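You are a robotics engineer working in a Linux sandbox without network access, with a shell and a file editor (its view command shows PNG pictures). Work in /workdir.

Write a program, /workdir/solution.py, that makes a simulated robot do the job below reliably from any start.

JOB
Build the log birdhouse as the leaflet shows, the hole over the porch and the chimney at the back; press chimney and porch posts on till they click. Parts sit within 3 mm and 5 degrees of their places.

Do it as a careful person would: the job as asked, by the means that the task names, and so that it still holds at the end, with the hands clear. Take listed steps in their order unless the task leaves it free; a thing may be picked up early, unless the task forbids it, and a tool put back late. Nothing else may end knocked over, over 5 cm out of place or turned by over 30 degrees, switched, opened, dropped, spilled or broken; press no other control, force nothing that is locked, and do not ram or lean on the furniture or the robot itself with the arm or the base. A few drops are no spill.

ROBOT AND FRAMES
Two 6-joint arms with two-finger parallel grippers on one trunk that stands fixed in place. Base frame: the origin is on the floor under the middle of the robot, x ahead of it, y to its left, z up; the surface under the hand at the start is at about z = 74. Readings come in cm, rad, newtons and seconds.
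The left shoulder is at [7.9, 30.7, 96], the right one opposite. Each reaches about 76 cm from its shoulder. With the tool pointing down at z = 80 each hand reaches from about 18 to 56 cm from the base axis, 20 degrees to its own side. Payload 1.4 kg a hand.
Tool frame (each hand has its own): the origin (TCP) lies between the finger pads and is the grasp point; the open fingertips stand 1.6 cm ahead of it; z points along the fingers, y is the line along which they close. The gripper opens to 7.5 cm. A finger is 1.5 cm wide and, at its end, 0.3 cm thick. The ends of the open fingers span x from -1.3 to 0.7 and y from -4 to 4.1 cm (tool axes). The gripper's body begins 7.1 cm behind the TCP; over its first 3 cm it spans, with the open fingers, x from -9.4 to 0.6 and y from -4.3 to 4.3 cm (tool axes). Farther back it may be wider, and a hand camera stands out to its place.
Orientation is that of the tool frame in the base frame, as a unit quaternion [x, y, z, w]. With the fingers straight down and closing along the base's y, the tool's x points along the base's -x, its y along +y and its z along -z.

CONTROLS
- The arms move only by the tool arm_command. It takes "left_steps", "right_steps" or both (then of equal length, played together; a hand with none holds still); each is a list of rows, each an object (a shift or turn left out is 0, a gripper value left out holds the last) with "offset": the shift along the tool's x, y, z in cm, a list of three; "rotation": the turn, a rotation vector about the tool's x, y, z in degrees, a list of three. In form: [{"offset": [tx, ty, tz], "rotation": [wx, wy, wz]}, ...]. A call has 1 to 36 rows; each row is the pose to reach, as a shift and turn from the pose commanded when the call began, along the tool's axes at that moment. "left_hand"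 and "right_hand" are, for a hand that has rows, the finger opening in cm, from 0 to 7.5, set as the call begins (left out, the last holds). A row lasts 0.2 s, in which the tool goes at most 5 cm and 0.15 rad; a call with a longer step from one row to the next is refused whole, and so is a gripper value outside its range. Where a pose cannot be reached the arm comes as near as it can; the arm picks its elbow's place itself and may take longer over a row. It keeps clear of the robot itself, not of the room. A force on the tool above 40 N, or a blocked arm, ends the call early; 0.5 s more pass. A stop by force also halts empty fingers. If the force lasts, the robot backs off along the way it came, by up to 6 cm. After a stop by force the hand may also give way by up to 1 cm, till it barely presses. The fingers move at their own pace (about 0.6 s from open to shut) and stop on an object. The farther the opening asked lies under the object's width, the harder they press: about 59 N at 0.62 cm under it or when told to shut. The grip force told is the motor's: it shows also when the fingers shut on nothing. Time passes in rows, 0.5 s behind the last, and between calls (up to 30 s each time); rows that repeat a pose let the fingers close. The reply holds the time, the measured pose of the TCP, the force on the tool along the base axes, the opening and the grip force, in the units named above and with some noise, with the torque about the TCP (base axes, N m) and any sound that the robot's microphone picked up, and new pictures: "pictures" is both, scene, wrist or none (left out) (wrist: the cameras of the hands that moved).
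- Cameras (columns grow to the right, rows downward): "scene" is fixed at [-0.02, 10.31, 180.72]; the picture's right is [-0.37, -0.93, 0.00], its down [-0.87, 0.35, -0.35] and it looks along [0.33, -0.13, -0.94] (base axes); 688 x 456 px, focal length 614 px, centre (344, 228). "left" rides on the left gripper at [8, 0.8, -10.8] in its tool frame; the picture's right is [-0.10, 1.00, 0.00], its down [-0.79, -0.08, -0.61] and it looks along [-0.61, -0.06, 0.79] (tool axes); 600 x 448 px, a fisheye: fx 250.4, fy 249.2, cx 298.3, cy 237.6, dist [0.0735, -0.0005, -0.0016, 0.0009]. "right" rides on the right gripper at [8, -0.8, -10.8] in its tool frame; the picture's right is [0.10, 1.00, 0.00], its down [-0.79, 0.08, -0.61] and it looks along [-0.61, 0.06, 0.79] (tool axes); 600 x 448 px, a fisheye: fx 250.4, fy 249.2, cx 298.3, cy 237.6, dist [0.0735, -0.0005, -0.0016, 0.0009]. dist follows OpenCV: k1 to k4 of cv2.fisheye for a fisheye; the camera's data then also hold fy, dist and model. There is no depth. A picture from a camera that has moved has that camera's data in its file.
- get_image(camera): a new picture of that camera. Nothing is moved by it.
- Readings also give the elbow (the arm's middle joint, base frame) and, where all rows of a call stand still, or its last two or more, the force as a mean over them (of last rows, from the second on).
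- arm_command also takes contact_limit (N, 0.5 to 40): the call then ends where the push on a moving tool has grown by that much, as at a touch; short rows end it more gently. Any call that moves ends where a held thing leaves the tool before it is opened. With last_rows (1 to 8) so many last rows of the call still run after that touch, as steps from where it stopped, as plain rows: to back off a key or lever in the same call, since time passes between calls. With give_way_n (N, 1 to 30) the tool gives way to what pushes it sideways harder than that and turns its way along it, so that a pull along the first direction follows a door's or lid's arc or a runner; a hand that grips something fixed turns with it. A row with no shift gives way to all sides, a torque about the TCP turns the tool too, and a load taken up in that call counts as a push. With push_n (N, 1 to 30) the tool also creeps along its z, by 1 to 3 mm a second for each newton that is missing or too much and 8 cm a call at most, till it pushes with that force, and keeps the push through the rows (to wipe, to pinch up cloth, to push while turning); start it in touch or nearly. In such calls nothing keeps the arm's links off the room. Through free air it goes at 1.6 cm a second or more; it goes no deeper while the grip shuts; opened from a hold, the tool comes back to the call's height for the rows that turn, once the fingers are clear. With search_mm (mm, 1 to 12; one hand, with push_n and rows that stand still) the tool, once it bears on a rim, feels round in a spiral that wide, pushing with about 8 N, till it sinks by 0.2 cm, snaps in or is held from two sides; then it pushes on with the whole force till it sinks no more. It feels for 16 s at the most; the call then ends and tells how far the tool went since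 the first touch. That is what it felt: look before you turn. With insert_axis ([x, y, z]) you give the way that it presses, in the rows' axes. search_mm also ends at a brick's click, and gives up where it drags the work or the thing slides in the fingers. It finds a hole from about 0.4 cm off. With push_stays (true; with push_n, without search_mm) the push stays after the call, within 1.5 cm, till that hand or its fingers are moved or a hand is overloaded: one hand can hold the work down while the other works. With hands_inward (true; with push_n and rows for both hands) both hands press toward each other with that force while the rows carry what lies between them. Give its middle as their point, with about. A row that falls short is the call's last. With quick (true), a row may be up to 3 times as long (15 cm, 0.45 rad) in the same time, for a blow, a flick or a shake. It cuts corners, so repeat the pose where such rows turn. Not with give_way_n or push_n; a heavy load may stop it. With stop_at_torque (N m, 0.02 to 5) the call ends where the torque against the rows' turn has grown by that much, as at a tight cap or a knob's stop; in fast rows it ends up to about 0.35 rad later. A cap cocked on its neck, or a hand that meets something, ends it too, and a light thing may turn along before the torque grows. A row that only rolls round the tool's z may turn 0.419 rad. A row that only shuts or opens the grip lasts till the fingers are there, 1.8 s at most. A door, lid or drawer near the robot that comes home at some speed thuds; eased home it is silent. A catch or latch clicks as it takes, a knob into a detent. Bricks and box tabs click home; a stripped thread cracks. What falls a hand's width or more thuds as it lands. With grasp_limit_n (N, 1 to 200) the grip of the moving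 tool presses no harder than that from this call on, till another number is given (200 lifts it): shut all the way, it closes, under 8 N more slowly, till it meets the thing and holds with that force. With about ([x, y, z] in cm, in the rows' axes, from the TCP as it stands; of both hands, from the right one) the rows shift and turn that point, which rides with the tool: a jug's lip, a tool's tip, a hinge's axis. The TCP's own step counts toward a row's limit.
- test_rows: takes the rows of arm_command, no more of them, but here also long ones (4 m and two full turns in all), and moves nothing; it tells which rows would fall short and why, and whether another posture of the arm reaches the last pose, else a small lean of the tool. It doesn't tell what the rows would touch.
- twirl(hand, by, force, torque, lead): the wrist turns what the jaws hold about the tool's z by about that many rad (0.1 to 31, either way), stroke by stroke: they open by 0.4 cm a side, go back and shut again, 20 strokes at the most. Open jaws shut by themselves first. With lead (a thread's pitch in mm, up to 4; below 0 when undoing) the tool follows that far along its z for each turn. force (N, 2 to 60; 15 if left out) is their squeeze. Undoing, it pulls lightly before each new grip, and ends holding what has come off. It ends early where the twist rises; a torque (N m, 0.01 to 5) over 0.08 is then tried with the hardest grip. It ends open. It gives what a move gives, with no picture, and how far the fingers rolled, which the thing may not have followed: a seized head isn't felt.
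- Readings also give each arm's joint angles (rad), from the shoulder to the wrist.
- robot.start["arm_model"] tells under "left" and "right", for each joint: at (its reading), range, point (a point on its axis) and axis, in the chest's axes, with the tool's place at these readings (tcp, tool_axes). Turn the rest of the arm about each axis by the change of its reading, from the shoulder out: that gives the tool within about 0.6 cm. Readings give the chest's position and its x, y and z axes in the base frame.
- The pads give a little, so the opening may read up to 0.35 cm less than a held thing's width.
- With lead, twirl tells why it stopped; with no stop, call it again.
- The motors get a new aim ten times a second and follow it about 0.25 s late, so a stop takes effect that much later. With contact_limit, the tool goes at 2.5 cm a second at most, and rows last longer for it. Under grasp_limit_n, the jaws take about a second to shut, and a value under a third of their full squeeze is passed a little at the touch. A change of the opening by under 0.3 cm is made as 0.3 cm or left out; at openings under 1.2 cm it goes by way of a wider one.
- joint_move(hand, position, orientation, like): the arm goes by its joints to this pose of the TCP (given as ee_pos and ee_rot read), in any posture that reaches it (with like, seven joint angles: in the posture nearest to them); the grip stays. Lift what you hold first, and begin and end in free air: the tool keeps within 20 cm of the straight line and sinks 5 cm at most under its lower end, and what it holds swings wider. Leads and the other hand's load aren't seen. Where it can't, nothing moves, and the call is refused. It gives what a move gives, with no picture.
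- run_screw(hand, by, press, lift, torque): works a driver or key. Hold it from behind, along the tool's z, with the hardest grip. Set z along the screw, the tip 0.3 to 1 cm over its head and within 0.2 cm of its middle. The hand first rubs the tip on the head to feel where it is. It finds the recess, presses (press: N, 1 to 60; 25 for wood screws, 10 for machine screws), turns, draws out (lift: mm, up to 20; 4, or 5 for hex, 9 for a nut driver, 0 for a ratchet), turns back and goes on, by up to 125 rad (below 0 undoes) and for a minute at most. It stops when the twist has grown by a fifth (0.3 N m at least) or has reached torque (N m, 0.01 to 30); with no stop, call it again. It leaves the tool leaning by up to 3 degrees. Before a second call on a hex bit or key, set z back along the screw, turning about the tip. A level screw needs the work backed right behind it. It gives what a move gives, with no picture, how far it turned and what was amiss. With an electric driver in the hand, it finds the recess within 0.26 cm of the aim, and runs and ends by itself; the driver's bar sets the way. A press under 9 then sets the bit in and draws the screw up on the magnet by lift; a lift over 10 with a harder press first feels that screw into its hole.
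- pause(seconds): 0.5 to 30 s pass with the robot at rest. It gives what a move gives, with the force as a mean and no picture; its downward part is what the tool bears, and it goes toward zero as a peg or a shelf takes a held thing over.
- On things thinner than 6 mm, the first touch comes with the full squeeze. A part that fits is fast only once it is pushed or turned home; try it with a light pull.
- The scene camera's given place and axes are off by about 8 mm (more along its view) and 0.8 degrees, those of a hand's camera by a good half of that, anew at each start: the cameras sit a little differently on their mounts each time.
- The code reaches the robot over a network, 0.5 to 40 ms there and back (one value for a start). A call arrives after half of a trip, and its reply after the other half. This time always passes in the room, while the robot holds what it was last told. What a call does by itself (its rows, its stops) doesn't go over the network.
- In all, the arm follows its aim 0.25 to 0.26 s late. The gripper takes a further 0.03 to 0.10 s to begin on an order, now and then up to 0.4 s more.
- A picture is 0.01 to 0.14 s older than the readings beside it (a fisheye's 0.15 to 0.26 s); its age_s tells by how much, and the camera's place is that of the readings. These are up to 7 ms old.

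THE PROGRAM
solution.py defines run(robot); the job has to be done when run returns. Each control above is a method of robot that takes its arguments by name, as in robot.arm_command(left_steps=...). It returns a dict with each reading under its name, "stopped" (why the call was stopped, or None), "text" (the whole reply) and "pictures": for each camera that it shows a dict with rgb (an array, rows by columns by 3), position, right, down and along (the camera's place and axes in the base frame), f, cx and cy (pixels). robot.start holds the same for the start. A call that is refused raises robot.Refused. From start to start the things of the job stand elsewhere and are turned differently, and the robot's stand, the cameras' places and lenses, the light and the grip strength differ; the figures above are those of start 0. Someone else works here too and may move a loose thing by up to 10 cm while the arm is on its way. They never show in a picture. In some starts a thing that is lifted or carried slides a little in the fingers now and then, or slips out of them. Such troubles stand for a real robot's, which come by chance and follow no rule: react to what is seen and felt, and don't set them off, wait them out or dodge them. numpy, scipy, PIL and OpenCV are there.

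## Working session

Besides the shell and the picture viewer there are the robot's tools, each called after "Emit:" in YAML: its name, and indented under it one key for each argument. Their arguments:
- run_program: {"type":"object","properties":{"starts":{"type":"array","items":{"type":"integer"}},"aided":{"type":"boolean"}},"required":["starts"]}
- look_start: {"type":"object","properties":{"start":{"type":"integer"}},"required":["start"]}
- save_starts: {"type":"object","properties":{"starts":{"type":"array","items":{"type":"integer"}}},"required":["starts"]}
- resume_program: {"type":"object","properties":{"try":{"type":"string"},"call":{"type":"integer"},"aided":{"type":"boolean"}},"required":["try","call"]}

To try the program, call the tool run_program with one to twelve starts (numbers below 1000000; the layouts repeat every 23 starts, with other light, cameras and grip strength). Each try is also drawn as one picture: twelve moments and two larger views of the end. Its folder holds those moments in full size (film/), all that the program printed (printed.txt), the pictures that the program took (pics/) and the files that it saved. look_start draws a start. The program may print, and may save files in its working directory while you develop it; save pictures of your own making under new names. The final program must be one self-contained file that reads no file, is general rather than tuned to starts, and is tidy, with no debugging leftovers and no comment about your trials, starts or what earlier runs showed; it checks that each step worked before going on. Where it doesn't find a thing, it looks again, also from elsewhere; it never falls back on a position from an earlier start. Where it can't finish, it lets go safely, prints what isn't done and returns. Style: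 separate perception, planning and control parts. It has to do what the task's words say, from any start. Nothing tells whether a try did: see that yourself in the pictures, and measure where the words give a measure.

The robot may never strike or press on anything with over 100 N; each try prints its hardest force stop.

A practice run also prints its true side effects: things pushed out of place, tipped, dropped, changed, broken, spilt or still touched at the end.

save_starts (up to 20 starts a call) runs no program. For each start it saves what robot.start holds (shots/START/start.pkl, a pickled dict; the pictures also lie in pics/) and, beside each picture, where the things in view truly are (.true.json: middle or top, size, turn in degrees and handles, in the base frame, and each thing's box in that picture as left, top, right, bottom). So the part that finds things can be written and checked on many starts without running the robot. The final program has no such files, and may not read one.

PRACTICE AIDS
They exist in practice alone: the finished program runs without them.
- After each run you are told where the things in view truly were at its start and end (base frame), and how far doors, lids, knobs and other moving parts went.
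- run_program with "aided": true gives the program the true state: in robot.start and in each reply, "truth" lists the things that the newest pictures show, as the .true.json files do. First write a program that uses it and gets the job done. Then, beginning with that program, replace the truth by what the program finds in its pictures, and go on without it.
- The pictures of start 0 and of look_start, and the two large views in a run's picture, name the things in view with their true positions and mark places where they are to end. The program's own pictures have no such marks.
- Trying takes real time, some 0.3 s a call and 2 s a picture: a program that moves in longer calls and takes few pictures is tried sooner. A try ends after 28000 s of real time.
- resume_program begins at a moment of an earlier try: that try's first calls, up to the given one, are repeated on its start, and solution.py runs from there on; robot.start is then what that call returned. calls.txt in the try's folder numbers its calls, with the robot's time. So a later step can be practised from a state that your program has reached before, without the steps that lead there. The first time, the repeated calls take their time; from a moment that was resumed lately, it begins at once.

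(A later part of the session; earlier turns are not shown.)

```bash
cd /workdir; cat src/40_perception.py | sed -n 480,920p
```

```text
    rests = np.array(list(itertools.chain(*thing.kind.rests)))[:, None] @ thing.kind.symmetries
    return max(rests.reshape(-1, 4, 4), key=lambda rest: rest[Z, :3] @ thing.pose[Z, :3])


def level(thing):
    """The pose of the thing resting on the table that is nearest to its own."""
    rest = rest_of(thing)
    flat = thing.pose @ inverse(rest)
    return pose(turn(Z, heading(flat)), (flat[X, 3], flat[Y, 3], TABLE)) @ rest


def overlap(a, b):
    """Whether two things would take up the same room."""
    probes = [apply(inverse(q.pose) @ p.pose, (p.kind.hull.points + p.kind.hull.points.mean(0)) / 2)
              for p, q in ((a, b), (b, a))]
    return min(b.kind.hull.distance(probes[0], 1).min(), a.kind.hull.distance(probes[1], 1).min()) < 0


def find_parts(views, wanted, known):
    """Finds loose parts on the table, large ones first; wanted counts them by kind.

    Returns the sure finds, and the doubtful ones in the order in which they deserve a closer look.
    """
    chart, found, doubtful, sought = Map(views, known), [], [], Counter(wanted)
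    sought[BACK_GABLE] += sought.pop(FRONT_GABLE, 0)

    def missing(kind):
        return sum(thing.kind is kind for thing in found) < sought[kind]

    def is_free(thing):
        return not any(overlap(thing, other) for other in found + list(known))

    for thing in known:
        chart.erase(thing)
    for kind in sorted(+sought, key=lambda k: -k.shape.radius):
        for score, where in itertools.islice(chart.candidates(kind, kind.rests[0][0]), sought[kind] + 8):
            if score < (0.12 if kind in STUBS else 0.2) or not missing(kind):
                break
            guesses = [Thing(kind, where @ rest) for rest in kind.rests[0]]
            thing = {CHIMNEY: confirm_chimney, POST: confirm_post}.get(kind, confirm)(views, guesses, found + list(known))
            thing.merit = thing.support + 0.5 * score
            if thing.support > 0.8 and score > 0.5 and is_free(thing):
                found.append(thing)
                chart.erase(thing)
            else:
                doubtful.append(thing)
    doubtful.sort(key=lambda thing: -thing.merit)
    for thing in doubtful:
        if thing.support > 0.66 and missing(thing.kind) and is_free(thing):
            found.append(thing)
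    doubtful = [thing for thing in doubtful if missing(thing.kind) and is_free(thing)]
    sure = [thing for thing in found if settle_details(views, thing, wanted, found + list(known))]
    sure = [thing for thing in sure if sum(other.kind is thing.kind for other in sure) <= wanted[thing.kind]]
    return sure, [thing for thing in found if thing not in sure] + doubtful


def likely_places(ground, doubtful, wanted, known):
    """Where to look for parts that are wanted: at doubtful finds, and at unexplained patches of about their size."""
    areas = [np.prod(np.sort(kind.shape.high - kind.shape.low)[1:]) for kind in wanted]
    patches = [place for area, place in ground.blobs if 0.25 * min(areas) < area < 3 * max(areas)]
    places = [(2 * thing.support, thing.middle) for thing in doubtful if thing.support > 0.38]
    places += [(1.0, place) for place in patches]
    middles = np.array([thing.middle for thing in known])
    places.sort(key=lambda lead: norm(middles - lead[1]).min() / 25 - lead[0])
    return [place for _, place in places if abs(place[Y]) < 58 and place[X] < 76]


def settle_details(views, thing, wanted, others):
    """Tells which gable it is and which way round the roof stands; False if the views leave that open."""
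    others = [other for other in others if other is not thing]
    if thing.kind in GABLES:
        kinds = [kind for kind in GABLES if wanted[kind]]
        if len(kinds) > 1:
            hole = entrance_evidence(views, thing, others)
            if hole is None:
                return False
            kinds = [FRONT_GABLE if hole > 0.4 else BACK_GABLE]
        thing.kind, thing.shape = kinds[0], kinds[0].shape
    elif thing.kind is ROOF:
        peg = peg_evidence(views, thing, others)
        thing.pose = thing.pose @ HALF_TURN if peg < 0 else thing.pose
        return abs(peg) > 0.15
    return True


def peg_evidence(views, roof, others):
    """How much brighter the place of the roof's light peg looks than the same place at the other end."""
    ends = np.array([[(0, end * CHIMNEY_Y + y, RIDGE + 0.6) for y in (-0.15, 0, 0.15)] for end in (1, -1)])
    contrasts = []
    for view in best_views(views, roof, others, 6):
        points = apply(Fit([view], [roof], others, NEARBY, FINE).pose, ends.reshape(-1, 3))
        if view.shows(points).all():
            here, there = sample(view.tones, view.project(points).reshape(2, 3, 2))[..., 0].mean(1)
            contrasts.append(np.log((here + 10) / (there + 10)))
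    return np.mean(contrasts) if contrasts else 0.0


def entrance_evidence(views, gable, others):
    """How much of an entrance hole's rim the views confirm on a gable; None if none shows its face."""
    trial, scores = Thing(FRONT_GABLE, gable.pose), []
    for view in views:
        if abs(unit(view.eye - gable.middle) @ gable.pose[:3, Y]) > 0.35 and norm(view.eye - gable.middle) < 50:
            fit = Fit([view], [trial], others, NEARBY, FINE)
            for edges in fit.edges if fit.support > 0.4 else ():
                on_rim = norm(edges.points[:, [X, Z]] - (0, 2.8)) < 1.5
                if on_rim.sum() > 18:
                    scores.append(edges.agreement(fit.relative(edges))[on_rim].mean())
    return np.median(scores) if scores else None


def fit_part(views, thing, others, spread, reaches=COARSE[1:]):
    """Fits a part. A log is also tried one notch's edge farther along, where it looks much the same."""
    best = Fit(views, [thing], others, spread, reaches, restarts=3)
    if thing.kind in LOGS and best.support < 0.93:
        shifted = [Fit(views, [thing.at(best.pose @ shift(x))], others, spread) for x in (1.1, -1.1)]
        best = max([best] + shifted, key=lambda fit: fit.support)
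    return best


def support_for(views, thing, others):
    """How well the views confirm a thing, when each camera may be a little off."""
    fits = [sight_part(view, thing, others) if thing.kind in STUBS else
            Fit([view], [thing], others, NEARBY * 1.3, MEDIUM, restarts=6) for view in views]
    return sum(fit.support * fit.count for fit in fits) / (sum(fit.count for fit in fits) + 1)


def other_length(views, log, others):
    """The log of the other length, flush with this one at one end, if the views show rather that; else None."""
    kind = next(kind for kind in LOGS if kind.colour == log.kind.colour and kind is not log.kind)
    extra = LONG_SHAPE.high[X] - SHORT_SHAPE.high[X]
    fit = max((Fit(views, [Thing(kind, log.pose @ shift(x))], others) for x in (extra, -extra)),
              key=lambda fit: fit.support)
    rival = Thing(kind, level(Thing(kind, fit.pose)))
    return rival if fit.support > 0.5 and support_for(views, rival, others) > support_for(views, log, others) else None


def confirm_chimney(views, guesses, others):
    fit = BrickMatch(best_views(views, guesses[0], others, 3), guesses[0], others)
    thing = guesses[0].at(fit.pose)
    thing.support = fit.support
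    return thing


def confirm_post(views, guesses, others):
    """Fits a post in each of its best views alone, as they may disagree by more than it is thick."""
    chosen = best_views(views, guesses[0], others, 3)
    fits = [max((sight_part(view, guess, others) for guess in guesses), key=lambda fit: fit.support) for view in chosen]
    thing = guesses[0].at(level(guesses[0].at(fits[0].pose)) if fits else guesses[0].pose)
    agreeing = [fit.support * (norm(thing.at(fit.pose).middle - thing.middle) < 1.8) for fit in fits]
    coloured = fits and colour_share(chosen[:1], thing, others) > 0.4
    thing.support = min(agreeing[0], max(agreeing[1:], default=0.7) + 0.05) if coloured else 0
    return thing


def confirm(views, guesses, others):
    """Fits each guess at one thing on the table and returns the best, with its support.

    A tall thing hides the table behind it, so it may stand nearer than it seemed.
    """
    chosen, height = best_views(views, guesses[0], others, 3), guesses[0].middle[Z] - TABLE
    nearer = unit(sum((view.eye - guesses[0].middle) * (1, 1, 0) for view in chosen) + np.zeros(3))
    spread, fits = ON_TABLE * np.r_[0.7, 0.7, 1, 1, 1, 0.7], []
    for step in np.arange(0, 0.7 * height, 1.3):
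        if not fits or max(fit.support for fit in fits) < 0.66:
            fits += [fit_part(chosen, guess.at(pose(p=step * nearer) @ guess.pose), others, spread) for guess in guesses]
    best = max(fits, key=lambda fit: fit.support + 0.05 * fit.pose[Z, Z])
    thing = guesses[0].at(level(guesses[0].at(best.pose)))
    thing.support = best.support if colour_share(chosen, thing, others) > 0.4 else 0
    if 0.4 < thing.support < 0.8:
        thing.support = max(thing.support, support_for(chosen, thing, others) - 0.05)
    if thing.kind in LOGS and 0.5 < thing.support < 0.92 and other_length(chosen, thing, others):
        thing.support = 0
    return thing


def register(view, things):
    """Corrects a view's camera pose, from scratch, by the known things; tells whether that worked."""
    view.wobble = np.zeros(6)
    view.place()
    near = sorted((t for t in things if view.shows(t.middle[None])[0]), key=lambda t: norm(t.middle - view.eye))[:7]
    if len(near) < 2:
        return False
    fit = Fit([view], near, [t for t in things if t not in near], NEARBY * 2, COARSE[1:], restarts=6)
    if fit.support > 0.6:
        view.wobble = to_twist(inverse(view.camera) @ near[0].pose @ inverse(fit.pose) @ view.camera)
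        view.place()
    return fit.support > 0.6


def has_gone(view, thing, others):
    """Whether a view clearly shows bare table where a thing was, or not the edges of a tall one."""
    probes = apply(thing.pose, thing.kind.hull.points)
    probes = probes + 0.3 * (probes.mean(0) - probes)
    shown = probes[view.shows(probes)]
    shown = shown[~view.hidden(shown, others)]
    if norm(thing.middle - view.eye) > 35 or len(shown) < 0.6 * len(probes):
        return False
    if thing.kind in GABLES + [ROOF] and norm(thing.middle - view.eye) < 28 and sight_part(view, thing, others).support < 0.35:
        return True
    return sample(view.colours, view.project(shown)[None])[0, :, SOLID].mean() < 0.3


def turned_about_middle(thing, angle):
    """The thing, turned about the vertical where it lies."""
    return thing.at(pose(p=thing.middle) @ spin(Z, angle) @ pose(p=-thing.middle) @ thing.pose)


def end_on(eye, thing):
    """Whether a chimney or post shows one of its ends to an eye, rather than its side."""
    return abs(unit(eye - thing.middle) @ thing.pose[:3, Z]) > 0.55


def sight_part(view, thing, others):
    """Fits a loose part in a close view.

    A log may also have rolled over; a post may have turned, or lie the other way round, which shows on its side.
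    """
    def fit(guess):
        return fit_part([view], guess, others, NEARBY * (2, 2, 0.8, 1, 1, 4), COARSE)

    if thing.kind is CHIMNEY:
        return BrickMatch([view], thing, others)
    best = fit(thing)
    if thing.kind in LOGS and best.support < 0.85:
        return max(best, fit(thing.at(thing.pose @ spin(X, np.pi / 2))), key=lambda f: f.support)
    if thing.kind is not POST or thing.pose[Z, Z] > 0.7:
        return best
    for angle in np.array([18, -18, 35, -35]) * DEG if best.support < 0.7 else ():
        best = max(best, fit(turned_about_middle(thing, angle)), key=lambda f: f.support)
    if end_on(view.eye, thing.at(best.pose)):
        return best
    return max(best, fit(turned_about_middle(thing.at(best.pose), np.pi)), key=lambda f: f.support)


def sight_held(view, held):
    """Fits the part in the hand; unless it is plainly where it was, also as if it had slid."""
    pads, body = view.tool @ shift(z=0.8), [held.at(view.tool @ held.pose)]
    best = Fit([view], body, (), IN_HAND, MEDIUM, pads, restarts=24, enough=0.88)
    if best.support < 0.76:
        slid = Fit([view], body, (), SLID, (20, 14) + COARSE, pads, restarts=60)
        slid = Fit([view], [held.at(slid.pose)], (), IN_HAND, MEDIUM, pads, restarts=24, enough=0.88)
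        best = slid if slid.support > best.support + 0.03 + 7 / (best.count + 1) else best
    if held.kind is CHIMNEY:
        fits = [Fit([view], [held.at(start)], (), SLID * (0.6, 1.4, 0.8, 2, 0.8, 3), (4,) + FINE, pads, restarts=12,
                    enough=0.7, finder=Mortar) for start in (best.pose, body[0].pose)]
        return max((fit for fit in fits if fit.support > 0.55), key=lambda fit: fit.support, default=best)
    return best


def sight_house(view, house, others):
    return Fit([view], house, others, NEARBY * (2, 2, 0.6, 0.6, 0.6, 1.5), (20, 14) + COARSE, restarts=24)


def sight_closely(view, thing, others):
    """The pose of one part of a body that has been fitted as a whole; its parts have a little play."""
    fit = Fit([view], [thing], others, PLAY, FINE, frame=pose(p=thing.middle))
    return fit.pose if fit.support > 0.5 else thing.pose


def misfit(thing, goal):
    """How far a thing's farthest end is from where it should be, sideways and upward."""
    half = (thing.shape.high - thing.shape.low) / 2
    reach = half * (half == half.max())
    ends = thing.shape.middle + np.array([reach, -reach]) * 0.7
    offsets = apply(thing.pose, ends) - apply(goal, ends)
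    return norm(offsets[:, :2]).max(), offsets[:, Z].max()


def lock_on_floor(view, near, turns):
    """A sure fit of the floor near a pose in a view whose camera may be some degrees off, or None."""
    def fit(start):
        plate = Thing(FLOOR, start)
        plate.shape = FLOOR.hull
        spread = FREE * (3, 3, 3, 0.7, 0.7, 1)
        start = Fit([view], [plate], spread=spread, reaches=(36, 28, 20, 14, 9, 6), finder=Outline).pose
        start = Fit([view], [Thing(FLOOR, start)], spread=FREE, reaches=COARSE[1:4]).pose
        return Fit([view], [Thing(FLOOR, start)], spread=FREE, restarts=6)

    def starts():
        yield from (near @ rest for rest in turns)
        chart = Map([view], (), near[:2, 3] - 18, near[:2, 3] + 18, heights=(PLATE - 0.3,))
        where = next(chart.candidates(FLOOR, pose()))[1]
        where = min((where @ rest for rest in FLOOR.rests[0]), key=lambda start: gap(start, near)[1])
        yield from (where @ rest for rest in turns)

    return next((f for f in map(fit, starts()) if f.support > 0.72 and f.count > 250), None)


def refind_house(view, house, others):
    """A sure fit of the house in a view, when it may have been shifted and turned a good way; or None."""
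    near = house[0].pose
    chart = Map([view], others, near[:2, 3] - 22, near[:2, 3] + 22, heights=(PLATE - 0.3,))
    where = next(chart.candidates(FLOOR, pose()))[1]
    where = min((where @ rest for rest in FLOOR.rests[0]), key=lambda start: gap(start, near)[1])
    nearer = unit((view.eye - where[:3, 3]) * (1, 1, 0))
    for start in [near] + [pose(p=step * nearer) @ where for step in (0, 1.5, 3)]:
        body = [thing.at(start @ inverse(near) @ thing.pose) for thing in house]
        fit = Fit([view], body, others, ON_TABLE * (2, 2, 2, 2, 2, 1), (20, 14) + COARSE, restarts=12)
        if fit.support > 0.62:
            return fit
    return None


def measure_mount(model, views):
    """Finds the camera's true mount from the fingers; returns the information on it."""
    prior = np.diag(model.SPREAD[model.MOUNT] ** -2)
    fingers = [Edges(view, *finger_edges(view.opening)) for view in views]
    for reach in (14, 10) + COARSE + FINE:
        stiffness, pull = prior, -prior @ model.errors[model.MOUNT]
        for edges in fingers:
            mount = edges.view.given_mount @ model.mount_error()
            edges.search(inverse(mount), reach)
            matrix, vector = edges.equations(inverse(mount), 0.5 * reach)
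            carry = adjoint(mount)
            stiffness, pull = stiffness + carry.T @ matrix @ carry, pull - carry.T @ vector
        model.errors[model.MOUNT] += np.linalg.solve(stiffness, pull)
    return stiffness


class Calibration:
    """Fits the arms' errors and the poses of things on the table to what many views show."""

    def __init__(self, models, mount_information):
        self.models, self.size = list(models), len(ArmModel.SPREAD)
        self.expected = [model.errors.copy() for model in self.models]
        self.priors = [np.diag(ArmModel.SPREAD ** -2) for _ in self.models]
        for prior, information in zip(self.priors, mount_information):
            prior[ArmModel.MOUNT, ArmModel.MOUNT] = information
        self.sightings = []

    def run(self, views):
        """Calibrates on the floor, then on the logs too. Returns the floor, or None if the views disagree."""
        floor = self.start_on_floor(views)
        if floor is None:
            return None
        things = [floor] + find_parts(views, Counter({kind: kind.count for kind in LOGS}), [floor])[0]
        if np.mean([register(view, things) for view in views]) < 0.65:
            return None
        self.refine(views, things, (3, 3, 2, 2))
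        return floor

    def start_on_floor(self, views):
        """Finds the floor with each arm and fits both arms to it. Returns it, or None."""
        floors = {}
        for model in self.models * 2:
            if not floors.get(model):
                hints = [floor.pose for floor in floors.values() if floor]
                floors[model] = self._lock_on([view for view in views if view.model is model], hints)
        if not all(floors.values()):
            return None
        floor = floors[self.models[0]]
        self.sightings = [(view, floor, *rest) for view, _, *rest in self.sightings]
        self.solve(4)
        for view in views:
            view.place()
        return floor

    def _lock_on(self, views, hints):
        chart, before = Map(views, (), (18, -36), (76, 36), heights=(PLATE - 0.3,)), list(self.sightings)
        for where in hints + [where for _, where in itertools.islice(chart.candidates(FLOOR, pose()), 3)]:
            floor, locked = Thing(FLOOR, where), []
            ranked = best_views(views, floor, (), 7)
            for view in ranked + ranked:
                if view in locked:
                    continue
                if not locked and view not in ranked[:5]:
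                    break
                view.place()
                fit = lock_on_floor(view, floor.pose, FLOOR.rests[0][:1 if locked else 4])
                if fit:
                    if not locked:
                        floor.pose = level(floor.at(fit.pose))
                    locked.append(view)
                    self.add(floor, fit.edges[0], fit.relative(fit.edges[0]))
                    self.solve(2)
            if len(locked) >= 3:
                return floor
            self.sightings = list(before)
        return None

    def add(self, thing, edges, relative, tolerance=0.8):
        self.sightings.append((edges.view, thing, relative, *edges.equations(relative, tolerance)))

    def refine(self, views, things, reaches):
        """Looks for the things' edges in all views and fits everything to them, again and again."""
        seen = [(thing, Edges.of(view, [thing], [t for t in things if t is not thing]))
                for view in views for thing in things if norm(thing.middle - view.eye) < 48]
        seen = [(thing, edges) for thing, edges in seen if len(edges.points) > 20]
        for reach in reaches:
            self.sightings = []
            for thing, edges in seen:
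                relative = inverse(edges.view.camera) @ thing.pose
                edges.search(relative, reach)
                if reach > 2 or edges.agreement(relative).mean() > 0.35:
                    self.add(thing, edges, relative, 0.4 * reach)
            self.solve(1)

    def solve(self, rounds):
        views = list(dict.fromkeys(s[0] for s in self.sightings))
        things = list(dict.fromkeys(s[1] for s in self.sightings))
        sizes = [self.size] * len(self.models) + [6] * len(views) + [3] * len(things)
        index = dict(zip(self.models + views + things, np.split(np.arange(sum(sizes)), np.cumsum(sizes)[:-1])))
        for _ in range(rounds):
            step = np.linalg.solve(*self._equations(views, things, index, sum(sizes)))
            for model in self.models:
                model.errors += step[index[model]]
            for view in views:
                view.wobble += step[index[view]]
                view.place()
            for thing in things:
                x, y, yaw = step[index[thing]]
                thing.pose = pose(turn(Z, yaw) @ thing.pose[:3, :3], thing.pose[:3, 3] + (x, y, 0))

    def _equations(self, views, things, index, size):
        stiffness, pull = np.eye(size) * 1e-2, np.zeros(size)

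        def add(keys, jacobian, matrix, vector):
            where = np.concatenate([index[key] for key in keys])
            stiffness[np.ix_(where, where)] += jacobian.T @ matrix @ jacobian
            pull[where] += jacobian.T @ vector

        for model, prior, expected in zip(self.models, self.priors, self.expected):
            add([model], np.eye(self.size), prior, prior @ (expected - model.errors))
        slopes = {}
        for view in views:
            weight = np.diag(WOBBLE ** -2) / (1 + ((view.wobble / WOBBLE) ** 2).sum() / 40)
            add([view], np.eye(6), weight, -weight @ view.wobble)
            cameras = np.array([view.camera_for(view.model.errors + 1e-5 * e) for e in np.eye(self.size + 1, self.size)])
            slopes[view] = np.c_[to_twist(inverse(cameras[-1]) @ cameras[:-1]).T * 1e5, np.eye(6)]
        for view, thing, seen, matrix, vector in self.sightings:
            relative = inverse(view.camera) @ thing.pose
            jacobian = np.c_[-adjoint(inverse(relative)) @ slopes[view],
                             adjoint(pose(thing.pose[:3, :3].T))[:, [0, 1, 5]]]
            add([view.model, view, thing], jacobian, matrix, vector - matrix @ to_twist(inverse(seen) @ relative))
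        return stiffness, pull
```

```bash
cd /workdir; cat src/20_kit.py src/60_control.py
```

```text
# =============================================================================
# The kit: the parts' shapes, and their places as the leaflet shows them
# =============================================================================

TABLE = 74.0
PLATE = 1.6                     # thickness of the floor
HOUSE_Y = 2.4                   # middle of the walls on the floor; the porch is toward -y
DOWEL_X, DOWEL_Y, DOWEL_TOP = 5.5, 4.2, 10.8
NOTCH, LOG_END = 1.1, 1.2       # half the length of a log's notch, and the length of the end beyond it
RIDGE, CHIMNEY_Y = 9.74, 3.88    # on the roof: top of the ridge beam, and the place of its peg
PORCH_PEGS = [(side * 5.04, -7.78) for side in (1, -1)]
WARM, GREEN, BRIGHT, RED, SOLID = range(5)
HALF_TURN = spin(Z, np.pi)


def log_pieces(axis, half_length, hole, lowest=-1.0):
    """A notched log along an axis; a sill is one cut off at its middle."""
    def cut(profile):
        return [(u, max(v, lowest)) for u, v in profile]
    body = cut([(s * u, t * v) for s in (1, -1) for t in (1, -1) for u, v in ((1, 0.65), (0.57, 1))])
    waist = cut([(s, t * 0.5) for s in (1, -1) for t in (1, -1)])
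    pieces = [prism(body, axis, NOTCH - hole, hole - NOTCH)]
    for end in (1, -1):
        pieces += [prism(waist, axis, end * (hole - NOTCH), end * (hole + NOTCH)),
                   prism(body, axis, end * (hole + NOTCH), end * half_length)]
    return pieces


def log_shape(half_length, hole):
    notches = list(itertools.product((hole, -hole), (1, -1)))
    rims = [((x, 0, up * 0.5), (0, 0, up), 0.38) for x, up in notches]
    creases = [((x + side * NOTCH, -1, up * 0.5), (x + side * NOTCH, 1, up * 0.5), (0, 0, up), (-side, 0, 0))
               for x, up in notches for side in (1, -1)]
    return Shape(log_pieces(X, half_length, hole), rims, creases)


def floor_shape():
    pieces = [block(-8.47, 8.47, -9.57, 9.57, 0.04, PLATE - 0.09)]
    for x in (DOWEL_X, -DOWEL_X):
        pieces += [p + (x, HOUSE_Y, PLATE) for p in log_pieces(Y, 6.5, DOWEL_Y, lowest=-0.14)]
        pieces += [turned([(0.3, PLATE + 0.4), (0.3, 10.48), (0.18, DOWEL_TOP - 0.08)], (x, HOUSE_Y + y))
                   for y in (DOWEL_Y, -DOWEL_Y)]
    pieces += [turned([(0.32, PLATE - 0.2), (0.32, PLATE + 0.72), (0.24, PLATE + 0.88)], peg) for peg in PORCH_PEGS]
    return Shape(pieces)


def gable_shape(entrance):
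    rims = [((0, side * 0.8, 2.8), (0, side, 0), 1.39) for side in (1, -1) if entrance]
    return Shape([prism([(-7.8, 0), (7.8, 0), (7.8, 0.8), (0, 7.33), (-7.8, 0.8)], Y, -0.8, 0.8)], rims)


def roof_shape():
    """Two shingled slabs, the ridge beam with the chimney's peg, and the keel below it."""
    sine, cosine, pieces = np.sin(40 * DEG), np.cos(40 * DEG), []
    for side in (1, -1):
        eave, up, out = np.array([(side * 9.234, 0), (-side * cosine, sine), (side * sine, cosine)])
        profiles = [[eave, eave + 0.55 * out, (0, 7.75), (0, 7.75 + 0.55 / cosine)]]
        for foot in (eave + 0.55 * out + (0.1 + 2.806 * row) * up for row in range(4)):
            head = foot + 2.806 * up
            profiles.append([foot - 0.05 * out, foot + 0.24 * out, head + 0.01 * out, head - 0.05 * out])
        pieces += [prism(profile, Y, -7.61, 7.61) for profile in profiles]
    keel = [(side * y, z) for side in (1, -1) for y, z in ((3.27, 7.75), (3.27, 6.3), (2.78, 5.4))]
    pieces += [block(-0.885, 0.885, -7.68, 7.68, 7.8, RIDGE), prism(keel, X, -0.4, 0.4),
               turned([(0.32, RIDGE - 0.1), (0.32, 10.85), (0.22, 11.0)], (0, CHIMNEY_Y))]

    def clarity(point, along):
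        if abs(along[Y]) < 0.9 or point[Z] < 1.2:
            return 1.0
        return 0.3 if point[Z] > 7.5 else 0.0

    return Shape(pieces, clarity=clarity)


def chimney_shape():
    pieces = [block(-1.105, 1.105, -1.105, 1.105, 0, 3.28), block(-1.24, 1.24, -1.24, 1.24, 3.28, 3.69)]
    return Shape(pieces, [((0, 0, 0), (0, 0, -1), 0.41)], step=0.15)


BRICK_FACE, BRICK_ROW = 1.145, 0.566
MORTAR_LINES = np.array(  # points on the chimney's +x face, each with a stretch of its joint
    [((BRICK_FACE, y, row * BRICK_ROW), (0, 0.2, 0)) for row in range(1, 6) for y in np.linspace(-0.8, 0.8, 9)]
    + [((BRICK_FACE, side * BRICK_FACE / 2, (row + share) * BRICK_ROW), (0, 0, 0.2))
       for row in range(6) for side in (-1, 0, 1) for share in (0.35, 0.65)])


def post_shape():
    knob = [(0.75 * np.sin(angle), 4.23 - 0.62 * np.cos(angle)) for angle in np.array([35, 70, 110, 145, 168]) * DEG]
    pieces = [turned([(0.8, 0), (0.8, 3.35), (0.37, 3.68)], sides=16), turned(knob, sides=16)]
    return Shape(pieces, [((0, 0, 0), (0, 0, -1), 0.4)], step=0.15)


class Kind:
    """One sort of part.

    Rests are groups of poses on the table that look alike from afar; the kit is laid out in the first.
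    """

    def __init__(self, name, count, shape, colour, rests, symmetries=(np.eye(4),), outline=None):
        self.name, self.count, self.shape, self.colour, self.rests = name, count, shape, colour, rests
        self.symmetries = np.array(symmetries)
        self.hull = Shape([shape.corners if outline is None else outline], step=0.6)


def quarter_turns(rest, count=4):
    return [spin(Z, k * 2 * np.pi / count) @ rest for k in range(count)]


def lying(shape, height, tilt=0.0):
    """A small upright part laid on its side, its z along the table's x."""
    return shift(z=height) @ spin(Y, np.pi / 2 - tilt) @ pose(p=-shape.middle)


LONG_SHAPE, SHORT_SHAPE, FLOOR_SHAPE = log_shape(7.8, DOWEL_X), log_shape(6.5, DOWEL_Y), floor_shape()
CHIMNEY_SHAPE, POST_SHAPE = chimney_shape(), post_shape()
LOG_RESTS = [[shift(z=1), shift(z=1) @ spin(X, np.pi / 2)]]
LOG_FLIPS = [np.eye(4)] + [spin(axis, np.pi) for axis in (X, Y, Z)]
FLOOR = Kind("floor", 1, FLOOR_SHAPE, WARM, [quarter_turns(pose())], outline=FLOOR_SHAPE.pieces[0])
LONG_PLAIN = Kind("long plain log", 6, LONG_SHAPE, WARM, LOG_RESTS, LOG_FLIPS)
LONG_GREEN = Kind("long green log", 2, LONG_SHAPE, GREEN, LOG_RESTS, LOG_FLIPS)
SHORT_PLAIN = Kind("short plain log", 4, SHORT_SHAPE, WARM, LOG_RESTS, LOG_FLIPS)
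SHORT_GREEN = Kind("short green log", 2, SHORT_SHAPE, GREEN, LOG_RESTS, LOG_FLIPS)
FRONT_GABLE = Kind("gable with a hole", 1, gable_shape(True), WARM, [[pose()]], quarter_turns(pose(), 2))
BACK_GABLE = Kind("plain gable", 1, gable_shape(False), WARM, [[pose()]], quarter_turns(pose(), 2))
ROOF = Kind("roof", 1, roof_shape(), WARM, [[pose(), spin(Z, np.pi / 2)]])
CHIMNEY = Kind("chimney", 1, CHIMNEY_SHAPE, RED, [[lying(CHIMNEY_SHAPE, 1.18, 2.4 * DEG)], [pose()]],
               quarter_turns(pose()))
POST = Kind("porch post", 2, POST_SHAPE, BRIGHT, [quarter_turns(lying(POST_SHAPE, 0.8), 2), [pose()]],
            quarter_turns(pose(), 12))
LOGS, GABLES, STUBS = [LONG_PLAIN, LONG_GREEN, SHORT_PLAIN, SHORT_GREEN], [FRONT_GABLE, BACK_GABLE], [CHIMNEY, POST]
PARTS = LOGS + GABLES + [ROOF] + STUBS


class Seat:
    """A part's place in the floor's frame, and how far above it the part first meets the house.

    The bearer is the seat of the part whose peg it goes on, if that is not the floor.
    """

    def __init__(self, kind, where, entry, clicks=False, bearer=None):
        self.kind, self.pose, self.entry, self.clicks, self.bearer = kind, where, entry, clicks, bearer

    def on(self, floor_pose):
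        return Thing(self.kind, floor_pose @ self.pose)


def course(kind, height):
    """The seats of two logs that lie opposite each other."""
    if kind.shape is LONG_SHAPE:
        places = [shift(0, HOUSE_Y + side * DOWEL_Y, height) for side in (1, -1)]
    else:
        places = [shift(side * DOWEL_X, HOUSE_Y, height) @ spin(Z, np.pi / 2) for side in (1, -1)]
    return [Seat(kind, place, DOWEL_TOP + 0.5 - height) for place in places]


WALL_TOP = PLATE + 8
ROOF_SEAT = Seat(ROOF, shift(0, HOUSE_Y, WALL_TOP - 0.42), 2.35)
LEAFLET = [course(kind, PLATE + 1 + layer) for layer, kind in enumerate(
    (LONG_PLAIN, SHORT_PLAIN, LONG_PLAIN, SHORT_GREEN, LONG_GREEN, SHORT_PLAIN, LONG_PLAIN))]
LEAFLET += [[Seat(kind, shift(0, HOUSE_Y + y, WALL_TOP), DOWEL_TOP - WALL_TOP)
             for kind, y in ((BACK_GABLE, DOWEL_Y), (FRONT_GABLE, -DOWEL_Y))],
            [ROOF_SEAT],
            [Seat(CHIMNEY, ROOF_SEAT.pose @ shift(0, CHIMNEY_Y, RIDGE), 1.26, clicks=True, bearer=ROOF_SEAT)],
            [Seat(POST, shift(x, y, PLATE), 0.9, clicks=True) for x, y in PORCH_PEGS]]
SEATS = list(itertools.chain(*LEAFLET))


class Thing:
    """A part and where it is."""

    def __init__(self, kind, where):
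        self.kind, self.shape, self.pose = kind, kind.shape, where

    @property
    def middle(self):
        return apply(self.pose, self.shape.middle)

    def at(self, where):
        return Thing(self.kind, where)


# =============================================================================
# Control: moving one arm
# =============================================================================

def eased(count):
    """Shares of a way that starts and ends softly."""
    shares = np.arange(1, count + 1) / count
    return shares * shares * (3 - 2 * shares)


class Arm:
    """Turns true tool poses into rows for one arm, and reports what it feels and sees."""

    def __init__(self, robot, side):
        self.robot, self.side, self.reply = robot, side, robot.start
        self.model = ArmModel(robot.start, side)
        self.commanded, self.trim = self.read, np.eye(4)
        self.held, self.grip_width, self.parked, self.clicked = None, 0.0, False, False

    @property
    def read(self):
        return read_pose(self.reply, self.side)

    @property
    def tool(self):
        return self.model.true_pose(self.read)

    @property
    def opening(self):
        return self.reply[self.side + "_width"]

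    @property
    def grips_something(self):
        return self.opening > 0.5 * self.grip_width

    @property
    def squeezes(self):
        return self.reply[self.side + "_grasp_force"] > 5

    def _rows(self, commands):
        twists, last = to_twist(inverse(self.commanded) @ np.array(commands)), np.zeros(3)
        for rotation in twists[:, 3:]:
            other_way = rotation - 2 * np.pi * unit(rotation)
            last = rotation[:] = min(rotation.copy(), other_way, key=lambda option: norm(option - last))
        return {self.side + "_steps": [{"offset": t[:3].tolist(), "rotation": (t[3:] / DEG).tolist()} for t in twists]}

    def play(self, commands, opening=None):
        """Sends poses as the arm reads them; raises Trouble if the arm is stopped on the way."""
        hand = {} if opening is None else {self.side + "_hand": float(min(opening, WIDEST))}
        while commands:
            count = max(np.cumprod(gap(self.commanded, np.array(commands[:36]))[1] < 3.0).sum(), 1)
            part, commands = commands[:count], commands[count:]
            self.reply = self.robot.arm_command(**self._rows(part), **hand)
            self.commanded, text = part[-1], self.reply["text"]
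            self.clicked |= any(sound in text.partition("heard:")[2] for sound in ("snap", "click"))
            reason = self.reply["stopped"] or "out of reach" in text and "out of reach"
            if reason:
                self.relax()
                raise Trouble(f"the {self.side} arm stopped: {reason}")

    def relax(self):
        """Makes the present pose the command, so that the arm presses on nothing."""
        self.commanded, self.trim = self.read, np.eye(4)
        with contextlib.suppress(self.robot.Refused):
            self.reply = self.robot.joint_move(
                hand=self.side, position=self.reply[self.side + "_ee_pos"],
                orientation=self.reply[self.side + "_ee_rot"], like=self.reply[self.side + "_joint angles"])

    def can_reach(self, postures):
        """Asks the robot whether it can take these postures, one after the other."""
        tools = self.model.chain(postures[::-(len(postures) // 37 + 1)][::-1])[0]
        try:
            return "fall short" not in self.robot.test_rows(**self._rows(tools))["text"]
        except self.robot.Refused:
            return True

    def can_follow(self, corners):
        return self.can_reach(np.vstack([joint_line(self.model, a, b, 12)[1:] for a, b in zip(corners, corners[1:])]))

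    def follow(self, corners, opening=None):
        """Travels through postures, easing into and out of each, and comes to rest."""
        commands, last = [], self.model.solve(self.commanded)[0]
        for corner in corners[1:]:
            for count in itertools.count(3):
                way = self.model.chain(last + np.outer(np.r_[0, eased(count)], corner - last))[0]
                distance, angle = gap(way[:-1], way[1:])
                if distance.max() < 4.0 and angle.max() < 0.135:
                    break
            commands, last = commands + list(way[1:]), corner
        self.trim = np.eye(4)
        self.play(commands + commands[-1:] * 2, opening)

    def _command_for(self, tools):
        return self.model.chain(self.model.angles_for(tools)[0])[0] @ self.trim

    def glide(self, tool, step=0.35, rest=1):
        """Goes straight to a true tool pose, step cm in each row."""
        goal = self._command_for(tool)
        distance, angle = gap(self.commanded, goal)
        count = int(max(distance, 10 * angle) / step) + 1
        self.play(list(between(self.commanded, goal, np.arange(1, count + 1) / count)) + [goal] * rest)

    def sway_down(self, tool, height, width):
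        """Sinks the last bit to a pose in small circles, so that edges slip past each other."""
        self.glide(raised(tool, height), step=0.5, rest=0)
        shares = np.arange(1, 22) / 21
        across, size = unit(tool[:3, Y] * (1, 1, 0)), width * np.minimum(1, 7 * (1 - shares))
        offsets = (np.outer(size * np.sin(7 * np.pi * shares), across)
                   + np.outer(0.6 * size * np.cos(7 * np.pi * shares), np.cross(across, (0, 0, 1))))
        self.play(list(self._command_for(raised(pose(p=offsets) @ tool, height * (1 - shares)))))

    def learn_lag(self):
        """From now on, glides make up for how far the arm rests off its command."""
        self.trim = inverse(self.read) @ self.commanded

    def settle(self, tool, tolerance=0.05):
        """Glides to a pose and nudges the soft joints till they are there."""
        self.glide(tool)
        for _ in range(5):
            miss = to_twist(inverse(self.tool) @ tool)
            if norm((tool[:3, 3] - self.tool[:3, 3]) * (1, 1, 0.5)) < tolerance and norm(miss[3:]) < 0.4 * DEG:
                break
            self.trim = self.trim @ from_twist(miss)
            self.glide(tool, rest=0)

    def slide(self, tools):
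        """Moves through true tool poses, easing in and out, about 3 cm a second."""
        way = self._command_for(tools)
        distance, angle = gap(way[:-1], way[1:])
        places = eased(int((distance.sum() + 15 * angle.sum()) / 0.6) + 3) * (len(way) - 1.001)
        self.play([between(way[int(p)], way[int(p) + 1], [p % 1])[0] for p in places])

    def press_down(self, point, force):
        """Presses down on a point of the held part and eases off again.

        Where the command for that would run into the robot's body, the push slants toward the fingers' way.
        """
        forces, ahead = force * np.r_[eased(9), 1, 1, 1, 1 - eased(7), 0], unit(self.read[:3, Z] * (1, 1, 0))
        for slant in (0.0, 0.2, 0.4):
            postures = self.model.pressing(self.model.solve(self.commanded)[0], point, slant * ahead - (0, 0, 1), forces)
            if self.can_reach(postures[[4, 8]]):
                break
        with contextlib.suppress(Trouble):
            self.play(list(self.model.chain(postures)[0]))

    def stand_still(self):
        """Lets the arm come to rest and gets fresh readings."""
        self.trim = np.eye(4)
        self.play([self.commanded] * 3)

    def set_opening(self, opening):
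        self.play([self.commanded] * 2, opening)

    def look(self):
        return View(self.model, self.reply, self.robot.get_image(camera=self.side)["pictures"][self.side])
```

```bash
cd /workdir; cat dev/lib.py | head -120; cat dev/calall.sh; ls dev; cat py; cat /tmp/e.py
```

```text
import glob,os,pickle,sys,time
for _f in sorted(glob.glob('/workdir/src/[0-9]*.py')): exec(compile(open(_f).read(),_f,'exec'),globals())
np.set_printoptions(precision=2,suppress=True,linewidth=170)
def draw(view,things,sc=2,col=(255,0,255),crop=None):
    im=cv2.resize(view.rgb[...,::-1],None,fx=sc,fy=sc,interpolation=cv2.INTER_CUBIC)
    for t in things:
        e=Edges.of(view,[t],[o for o in things if o is not t])
        for u in view.project(apply(t.pose,e.points)): cv2.circle(im,tuple(int(round(x*16)) for x in (u+.5)*sc-.5),10,col,-1,cv2.LINE_AA,4)
    return im
def zoom(view,P,half,things=(),n=380,gamma=1):
    z=unit(P-view.eye); x=unit(np.cross(z,[0,0,1])); y=np.cross(z,x); d=norm(P-view.eye)
    g=(np.arange(n)+.5)/n*2*half-half; W=P+g[None,:,None]*x+g[:,None,None]*y; im=sample(np.ascontiguousarray(view.rgb[...,::-1]),view.project(W),cv2.INTER_CUBIC)
    if gamma!=1: im=((im/255.)**gamma*255).astype(np.uint8)
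    for t in things:
        e=Edges.of(view,[t],[o for o in things if o is not t]); Q=apply(t.pose,e.points)-view.eye; Q=Q*(d/(Q@z))[:,None]
        for u in (np.c_[Q@x,Q@y]+half)/(2*half)*n-.5: cv2.circle(im,tuple(int(round(a*16)) for a in u),11,(255,0,255),-1,cv2.LINE_AA,4)
    return im
def grid(ims,cols,out='/tmp/m1.png',scale=1):
    ims=list(ims)+[np.zeros_like(ims[0])]*(-len(ims)%cols); M=np.vstack([np.hstack(ims[i:i+cols]) for i in range(0,len(ims),cols)])
    cv2.imwrite(out,M if scale==1 else cv2.resize(M,None,fx=scale,fy=scale,interpolation=cv2.INTER_AREA))
def yaw_of(M): return np.degrees(np.arctan2(M[1,0],M[0,0]))
def topview(things,bg=None,sc=4,extra=(),text=''):
    lo=np.array([12,-64]); im=np.full((68*sc,124*sc,3),60,np.uint8) if bg is None else cv2.resize(bg,(124*sc,68*sc))[::-1,::-1].copy()
    def px(P): return np.c_[(60-P[:,1])*sc,(80-P[:,0])*sc].round().astype(np.int32)
    for t,f in [(t,1) for t in things]+[(t,0) for t in extra]:
        c={GREEN:(80,200,80),BRIGHT:(255,255,255)}.get(t.kind.colour,(80,80,220) if t.kind is CHIMNEY else (120,180,230))
        h=cv2.convexHull(px(apply(t.pose,t.shape.corners)))
        cv2.fillConvexPoly(im,h,c) if f else cv2.polylines(im,[h],True,(255,0,255),1)
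        if t.kind is FLOOR:
            for u in px(apply(t.pose,np.array([(*p,0) for p in PORCH_PEGS]))): cv2.circle(im,tuple(int(x) for x in u),3,(0,0,0) if f else (255,0,255),-1)
    cv2.putText(im,text,(3,68*sc-5),0,.5,(0,255,255),1)
    return im
RUNS={int(r.split('start')[1]):r for r in ['010_start%d'%k for k in(0,1,2,3,5,10,13,20)]+['011_start%d'%k for k in(4,6,7,8,9,11,12,14)]}
_SHARED = {k.name: k for k in PARTS + [FLOOR]}; _SHARED.update({k.name + '.shape': k.shape for k in PARTS + [FLOOR]}); _SHARED.update({f'seat{i}': s for i, s in enumerate(SEATS)})
class _U(pickle.Unpickler):
    def find_class(self, m, n): return globals()[n] if n in globals() and not m.startswith('numpy') else super().find_class(m, n)
    def persistent_load(self, n): return None if n == 'robot' else _SHARED[n]
def loadp(p): return _U(open('/workdir/runs/'+p,'rb')).load()
def vlist(run): return sorted(int(os.path.basename(f)[1:5]) for f in glob.glob(f'/workdir/runs/{run}/v[0-9]*.pkl'))
def loadv(run,n):
    d=loadp(f'{run}/v{n:04d}.pkl'); vs=vlist(run); pics=sorted(glob.glob(f'/workdir/runs/{run}/pics/*_left.png')+glob.glob(f'/workdir/runs/{run}/pics/*_right.png'),key=lambda f:int(os.path.basename(f).split('_')[0]))
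    v=View.__new__(View); v.__dict__.update(d['view']); f=pics[len(pics)-len(vs)+vs.index(n)]; assert v.model.side in f
    v.rgb=np.ascontiguousarray(cv2.imread(f)[...,::-1]); red, green, blue = np.moveaxis(v.rgb.astype(np.float32), 2, 0)
    v.tones=cv2.GaussianBlur(np.dstack([(red + green + blue) / 3, red - blue, 1.5 * green - 0.75 * (red + blue)]),(0,0),0.6); v._colours=None; v.open=v._open_pixels()
    return v,d['held'],d['house'],d['loose']
def drawfit(fit,sc=2,extra=()):
    e=fit.edges[0]; view=e.view
    im=cv2.resize(view.rgb[...,::-1],None,fx=sc,fy=sc,interpolation=cv2.INTER_CUBIC)
    for f in (fit,*extra):
        e=f.edges[0]; e.search(f.relative(e),2); a=e.agreement(f.relative(e))
        for u,g in zip(view.project(apply(f.pose,e.points)),a): cv2.circle(im,tuple(int(round(x*16)) for x in (u+.5)*sc-.5),16,(255,255,0) if g>.5 else (255,0,255),-1,cv2.LINE_AA,4)
    return im
def renew(house):
    f=house[0].at(level(house[0])); return [f]+[s.on(f.pose) for s in SEATS[:len(house)-1]]
cd /workdir/dev; ../py cal.py 010_start{0,1,2,3} 011_start{4,6,7,8} > /tmp/o1 2>&1 & ../py cal.py 010_start{5,10,13,20} 011_start{9,11,12,14} > /tmp/o2 2>&1; wait; cat /tmp/o1 /tmp/o2
__pycache__
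ba0.py
cal.py
calall.sh
closeup_solution.py
crop.py
dry.py
ex.py
exp.py
fingerfit.py
hooks.py
kfit.py
kfit2.py
kin.py
lib.py
mod0.py
mont.py
pf.py
pf2.py
survey_solution.py
vis0.py
#!/bin/bash
cd /workdir/dev; export OMP_NUM_THREADS=1 OPENBLAS_NUM_THREADS=1; PYTHONPATH=/workdir/dev:$PYTHONPATH exec python3 "$@"
import sys
def sub(f,a,b,n=1):
    p='/workdir/'+f; s=open(p).read(); assert s.count(a)==n,(f,a[:60],s.count(a)); open(p,'w').write(s.replace(a,b))
def between(f,a,b,new):
    p='/workdir/'+f; s=open(p).read(); i=s.index(a); j=s.index(b,i); open(p,'w').write(s[:i]+new+s[j:])
G,K,R,P,L,C,J,H=['src/10_geometry.py','src/20_kit.py','src/30_robot.py','src/40_perception.py','src/50_planning.py','src/60_control.py','src/70_job.py','dev/hooks.py']
```

```bash
cd /workdir; cat dev/hooks.py
```

```text
# ---------------- development hooks (not part of the final program) ----------------
import pickle, time, traceback, os, sys
np.set_printoptions(precision=2, suppress=True, linewidth=200)
_LOG = open('log.txt', 'w'); _S = dict(calls=0, t=0.0, views=0, truth={})
def _log(*a): print(f"[{_S['calls']} {_S['t']:.0f}s]", *a, file=_LOG, flush=True)
_SHARED = {k.name: k for k in PARTS + [FLOOR]}; _SHARED.update({k.name + '.shape': k.shape for k in PARTS + [FLOOR]}); _SHARED.update({f'seat{i}': s for i, s in enumerate(SEATS)})
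class _P(pickle.Pickler):
    def persistent_id(self, o):
        if isinstance(o, _Robot): return 'robot'
        if isinstance(o, (Kind, Shape, Seat)): return next((n for n, v in _SHARED.items() if v is o), None)
class _U(pickle.Unpickler):
    def find_class(self, m, n): return globals()[n] if n in globals() and not m.startswith('numpy') else super().find_class(m, n)
    def persistent_load(self, n): return _S.get('robot') if n == 'robot' else _SHARED[n]
def _dump(o, name):
    import types; m = sys.modules.setdefault(__name__, types.ModuleType(__name__)); m.__dict__.update({k: v for k, v in globals().items() if isinstance(v, type)})
    with open(name, 'wb') as f: _P(f).dump(o)
class _Robot:
    def __init__(self, r): self.r, self.start, self.Refused = r, r.start, r.Refused
    def __getattr__(self, name):
        def call(**k):
            _S['calls'] += 1
            out = getattr(self.r, name)(**k); _S['t'] = out.get('t', _S['t'])
            if name == 'get_image' and out.get('truth'): _S['truth'] = out['truth']; pickle.dump(out['truth'], open(f"t{_S['calls']:04d}.pkl", 'wb'))
            if name == 'arm_command':
                side = 'left' if 'left_steps' in k else 'right'
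                extra = [l for l in out['text'].split('\n') if not l.startswith(('left_', 'right_', 'left joints', 'right joints', 't:', 'chest', 'time'))]
                if _S.get('pressing'): _log('     F', out[side + '_ft_force'], read_pose(out, side)[:3, 3])
                opts = {a: b for a, b in k.items() if not a.endswith('_steps')}
                if out['stopped'] or opts or extra: _log('   cmd', side, len(k[side + '_steps']), opts, 'w', out[side + '_width'], 'F', out[side + '_ft_force'], out['stopped'] or '', ' | '.join(extra)[:400])
            if name == 'test_rows' and 'fall short' in out['text']: _log('   TEST', out['text'][:500].replace('\n', ' '), len(list(k.values())[0]))
            return out
        return call
def _wrap(cls, name, before=None, after=None):
    f = getattr(cls, name)
    def g(self, *a, **k):
        if before: before(self, *a, **k)
        r = f(self, *a, **k)
        if after: after(self, r, *a, **k)
        return r
    setattr(cls, name, g)
def _wrapf(name, after):
    f = globals()[name]
    def g(*a, **k):
        t = time.process_time(); r = f(*a, **k); after(r, time.process_time() - t, *a, **k); return r
    globals()[name] = g
def _tw(A, B): return np.r_[B[:3, 3] - A[:3, 3], Rotation.from_matrix(B[:3, :3] @ A[:3, :3].T).as_rotvec() / DEG]
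def _look(arm, v):
    _S['views'] += 1; b = _S.get('b'); s = {k: x for k, x in v.__dict__.items() if k not in ('tones', '_colours', 'rgb', 'open')}
    _dump(dict(view=s, held=arm.held, house=b.house, loose=b.loose), f"v{_S['calls']:04d}.pkl"); _log('   look', arm.side, v.tool[:3, 3])
_wrap(Arm, 'look', after=_look)
def _moved(arm, r, tool, *a, **k):
    if not _S.get('in'): _log('     glide miss', _tw(tool, arm.tool), 'F', arm.reply[arm.side + '_ft_force'])
_wrap(Arm, 'glide', after=_moved)
def _s0(arm, *a): _S['in'] = _S['calls']
def _s1(arm, r, tool, *a): n = _S['calls'] - _S.pop('in'); _log('     settle', n, _tw(tool, arm.tool))
_wrap(Arm, 'settle', _s0, _s1)
_wrapf('sight_part', lambda f, t, v, th, o: _log(f'   part {th.kind.name} sup {f.support:.2f}/{f.count}', _tw(th.pose, f.pose), f'{t:.1f}s'))
_wrapf('sight_held', lambda f, t, v, h: _log(f'   held sup {f.support:.2f}/{f.count}', to_twist(inverse(v.tool) @ f.pose @ inverse(h.pose)) * np.r_[1, 1, 1, [1 / DEG] * 3], f'{t:.1f}s'))
_wrapf('sight_house', lambda f, t, v, h, *a: _log(f'   house sup {f.support:.2f}/{f.count}', _tw(h[0].pose, f.pose), f'{t:.1f}s')) if 'sight_house' in globals() else 0
_wrapf('find_parts', lambda r, t, v, w, k: _log('  find', len(v), 'views', {k.name: n for k, n in w.items()} if len(w) < 4 else len(w), 'found', len(r[0]), 'doubt', [(x.kind.name, x.middle[:2].round().tolist(), round(float(x.support), 2)) for x in r[1][:3]], f'{t:.1f}s'))
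_wrapf('choose_site', lambda r, t, m, room, h, s, *a: _log('  site', h[0].pose[:2, 3], round(heading(h[0].pose) / DEG), '->', r and (r[0][:2, 3], round(heading(r[0]) / DEG), [x.kind.name for x in r[1]]), f'{t:.1f}s'))
def _hold(h): return f"{h.model.side} {h.thing.middle[:2].round(1)} up {h.thing.pose[2, 2]:.1f} pitch {np.degrees(np.arcsin(-h.tool[2, 0])):.0f} w{h.width:.1f}/{h.opening:.1f} c{h.cost:.1f}"
_wrap(Builder, 'pick', lambda b, t, h: _log(' pick', t.kind.name, _hold(h)))
_wrap(Builder, 'set_down', lambda b, a, h: _log(' set_down', _hold(h)))
_wrap(Builder, 'insert', lambda b, a, s, h: _log(' insert', SEATS.index(s), _hold(h)))
_wrap(Builder, 'look_at', lambda b, p, *a, **k: _log(' look_at', p, a))
_wrap(Builder, 'slide_floor', lambda b, s: _log(' slide'))
_wrap(Builder, 'note', lambda b, s, f, *a: _log(f'   SEAT {SEATS.index(s)} sup {f.support:.2f}/{f.count}', np.array(a), _tw(s.on(b.floor.pose).pose, f.pose)))
_wrapf('misfit', lambda r, t, *a: _log('   misfit', np.array(r)))
_wrap(Arm, 'press_down', lambda a, p, f: _log('   press', f, a.tool[:3, 3]), lambda a, r, p, f: _log('   pressed', a.clicked, a.tool[:3, 3]))
_wrap(Arm, 'sway_down', after=lambda a, r, t, *x: _log('     sway', x, _tw(t, a.tool), 'F', a.reply[a.side + '_ft_force']))
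_wrap(Builder, 'line_up', lambda b, a, s, p, t, n: n and _log('   probe', n))
def _ckpt(b):
    _log('STEP', 20 - len(b.todo)); _dump((b, _S['calls']), f"ck{_S['calls']:04d}.pkl")
_wrap(Builder, 'step', _ckpt)
_init = Trouble.__init__
def _trouble(self, *a): Exception.__init__(self, *a); _log('TROUBLE', type(self).__name__, *a)
Trouble.__init__ = _trouble
_binit = Builder.__init__
def _builder(self, robot):
    if RESUME:
        b, _S['calls'] = _U(open(RESUME, 'rb')).load(); self.__dict__.update(b.__dict__); _fresh(self)
    else: _binit(self, robot)
    _S['b'] = self
Builder.__init__ = _builder
def _fresh(b):
    for a in b.arms.values(): a.__dict__.setdefault('clicked', False)
    for k, v in dict(surveys=0, faults={}, house_seen=False, stuck=[], postponed=False).items(): b.__dict__.setdefault(k, v)
DROP, DROP_KINDS = 0.0, PARTS
_wrap(Builder, 'pick', after=lambda b, r, t, h: _S.update(fresh=True))
_play = Arm.play
def _dropping(arm, commands, opening=None):
    rng = _S.setdefault('rng', np.random.default_rng(int(abs(arm.robot.start['left_ee_pos'][0] * 100)) + _S['calls']))
    if arm.held and len(commands) > 10 and _S.pop('fresh', False) and arm.held.kind in DROP_KINDS and rng.random() < DROP:
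        k = int(rng.integers(4, 8)); _play(arm, commands[:k - 1]); _play(arm, commands[k - 1:k + 1], arm.opening + 1.0); _play(arm, commands[k:k + 1] * 2, 0)
        arm.relax(); raise Trouble(f'PRACTICE DROP of {arm.held.kind.name} at {arm.tool[:3, 3]}')
    return _play(arm, commands, opening)
Arm.play = _dropping
_bear = Builder.get_bearings
Builder.get_bearings = lambda self: None if RESUME else _bear(self)
_run = run
def run(robot):
    _S['robot'] = _Robot(robot)
    try: _run(_S['robot'])
    except Exception:
        _log(traceback.format_exc()); print(traceback.format_exc()[-300:])
    b = _S['b']; _log('END todo', len(b.todo)); print('todo', len(b.todo), 'calls', _S['calls'], 'cpu', round(time.process_time()))
```

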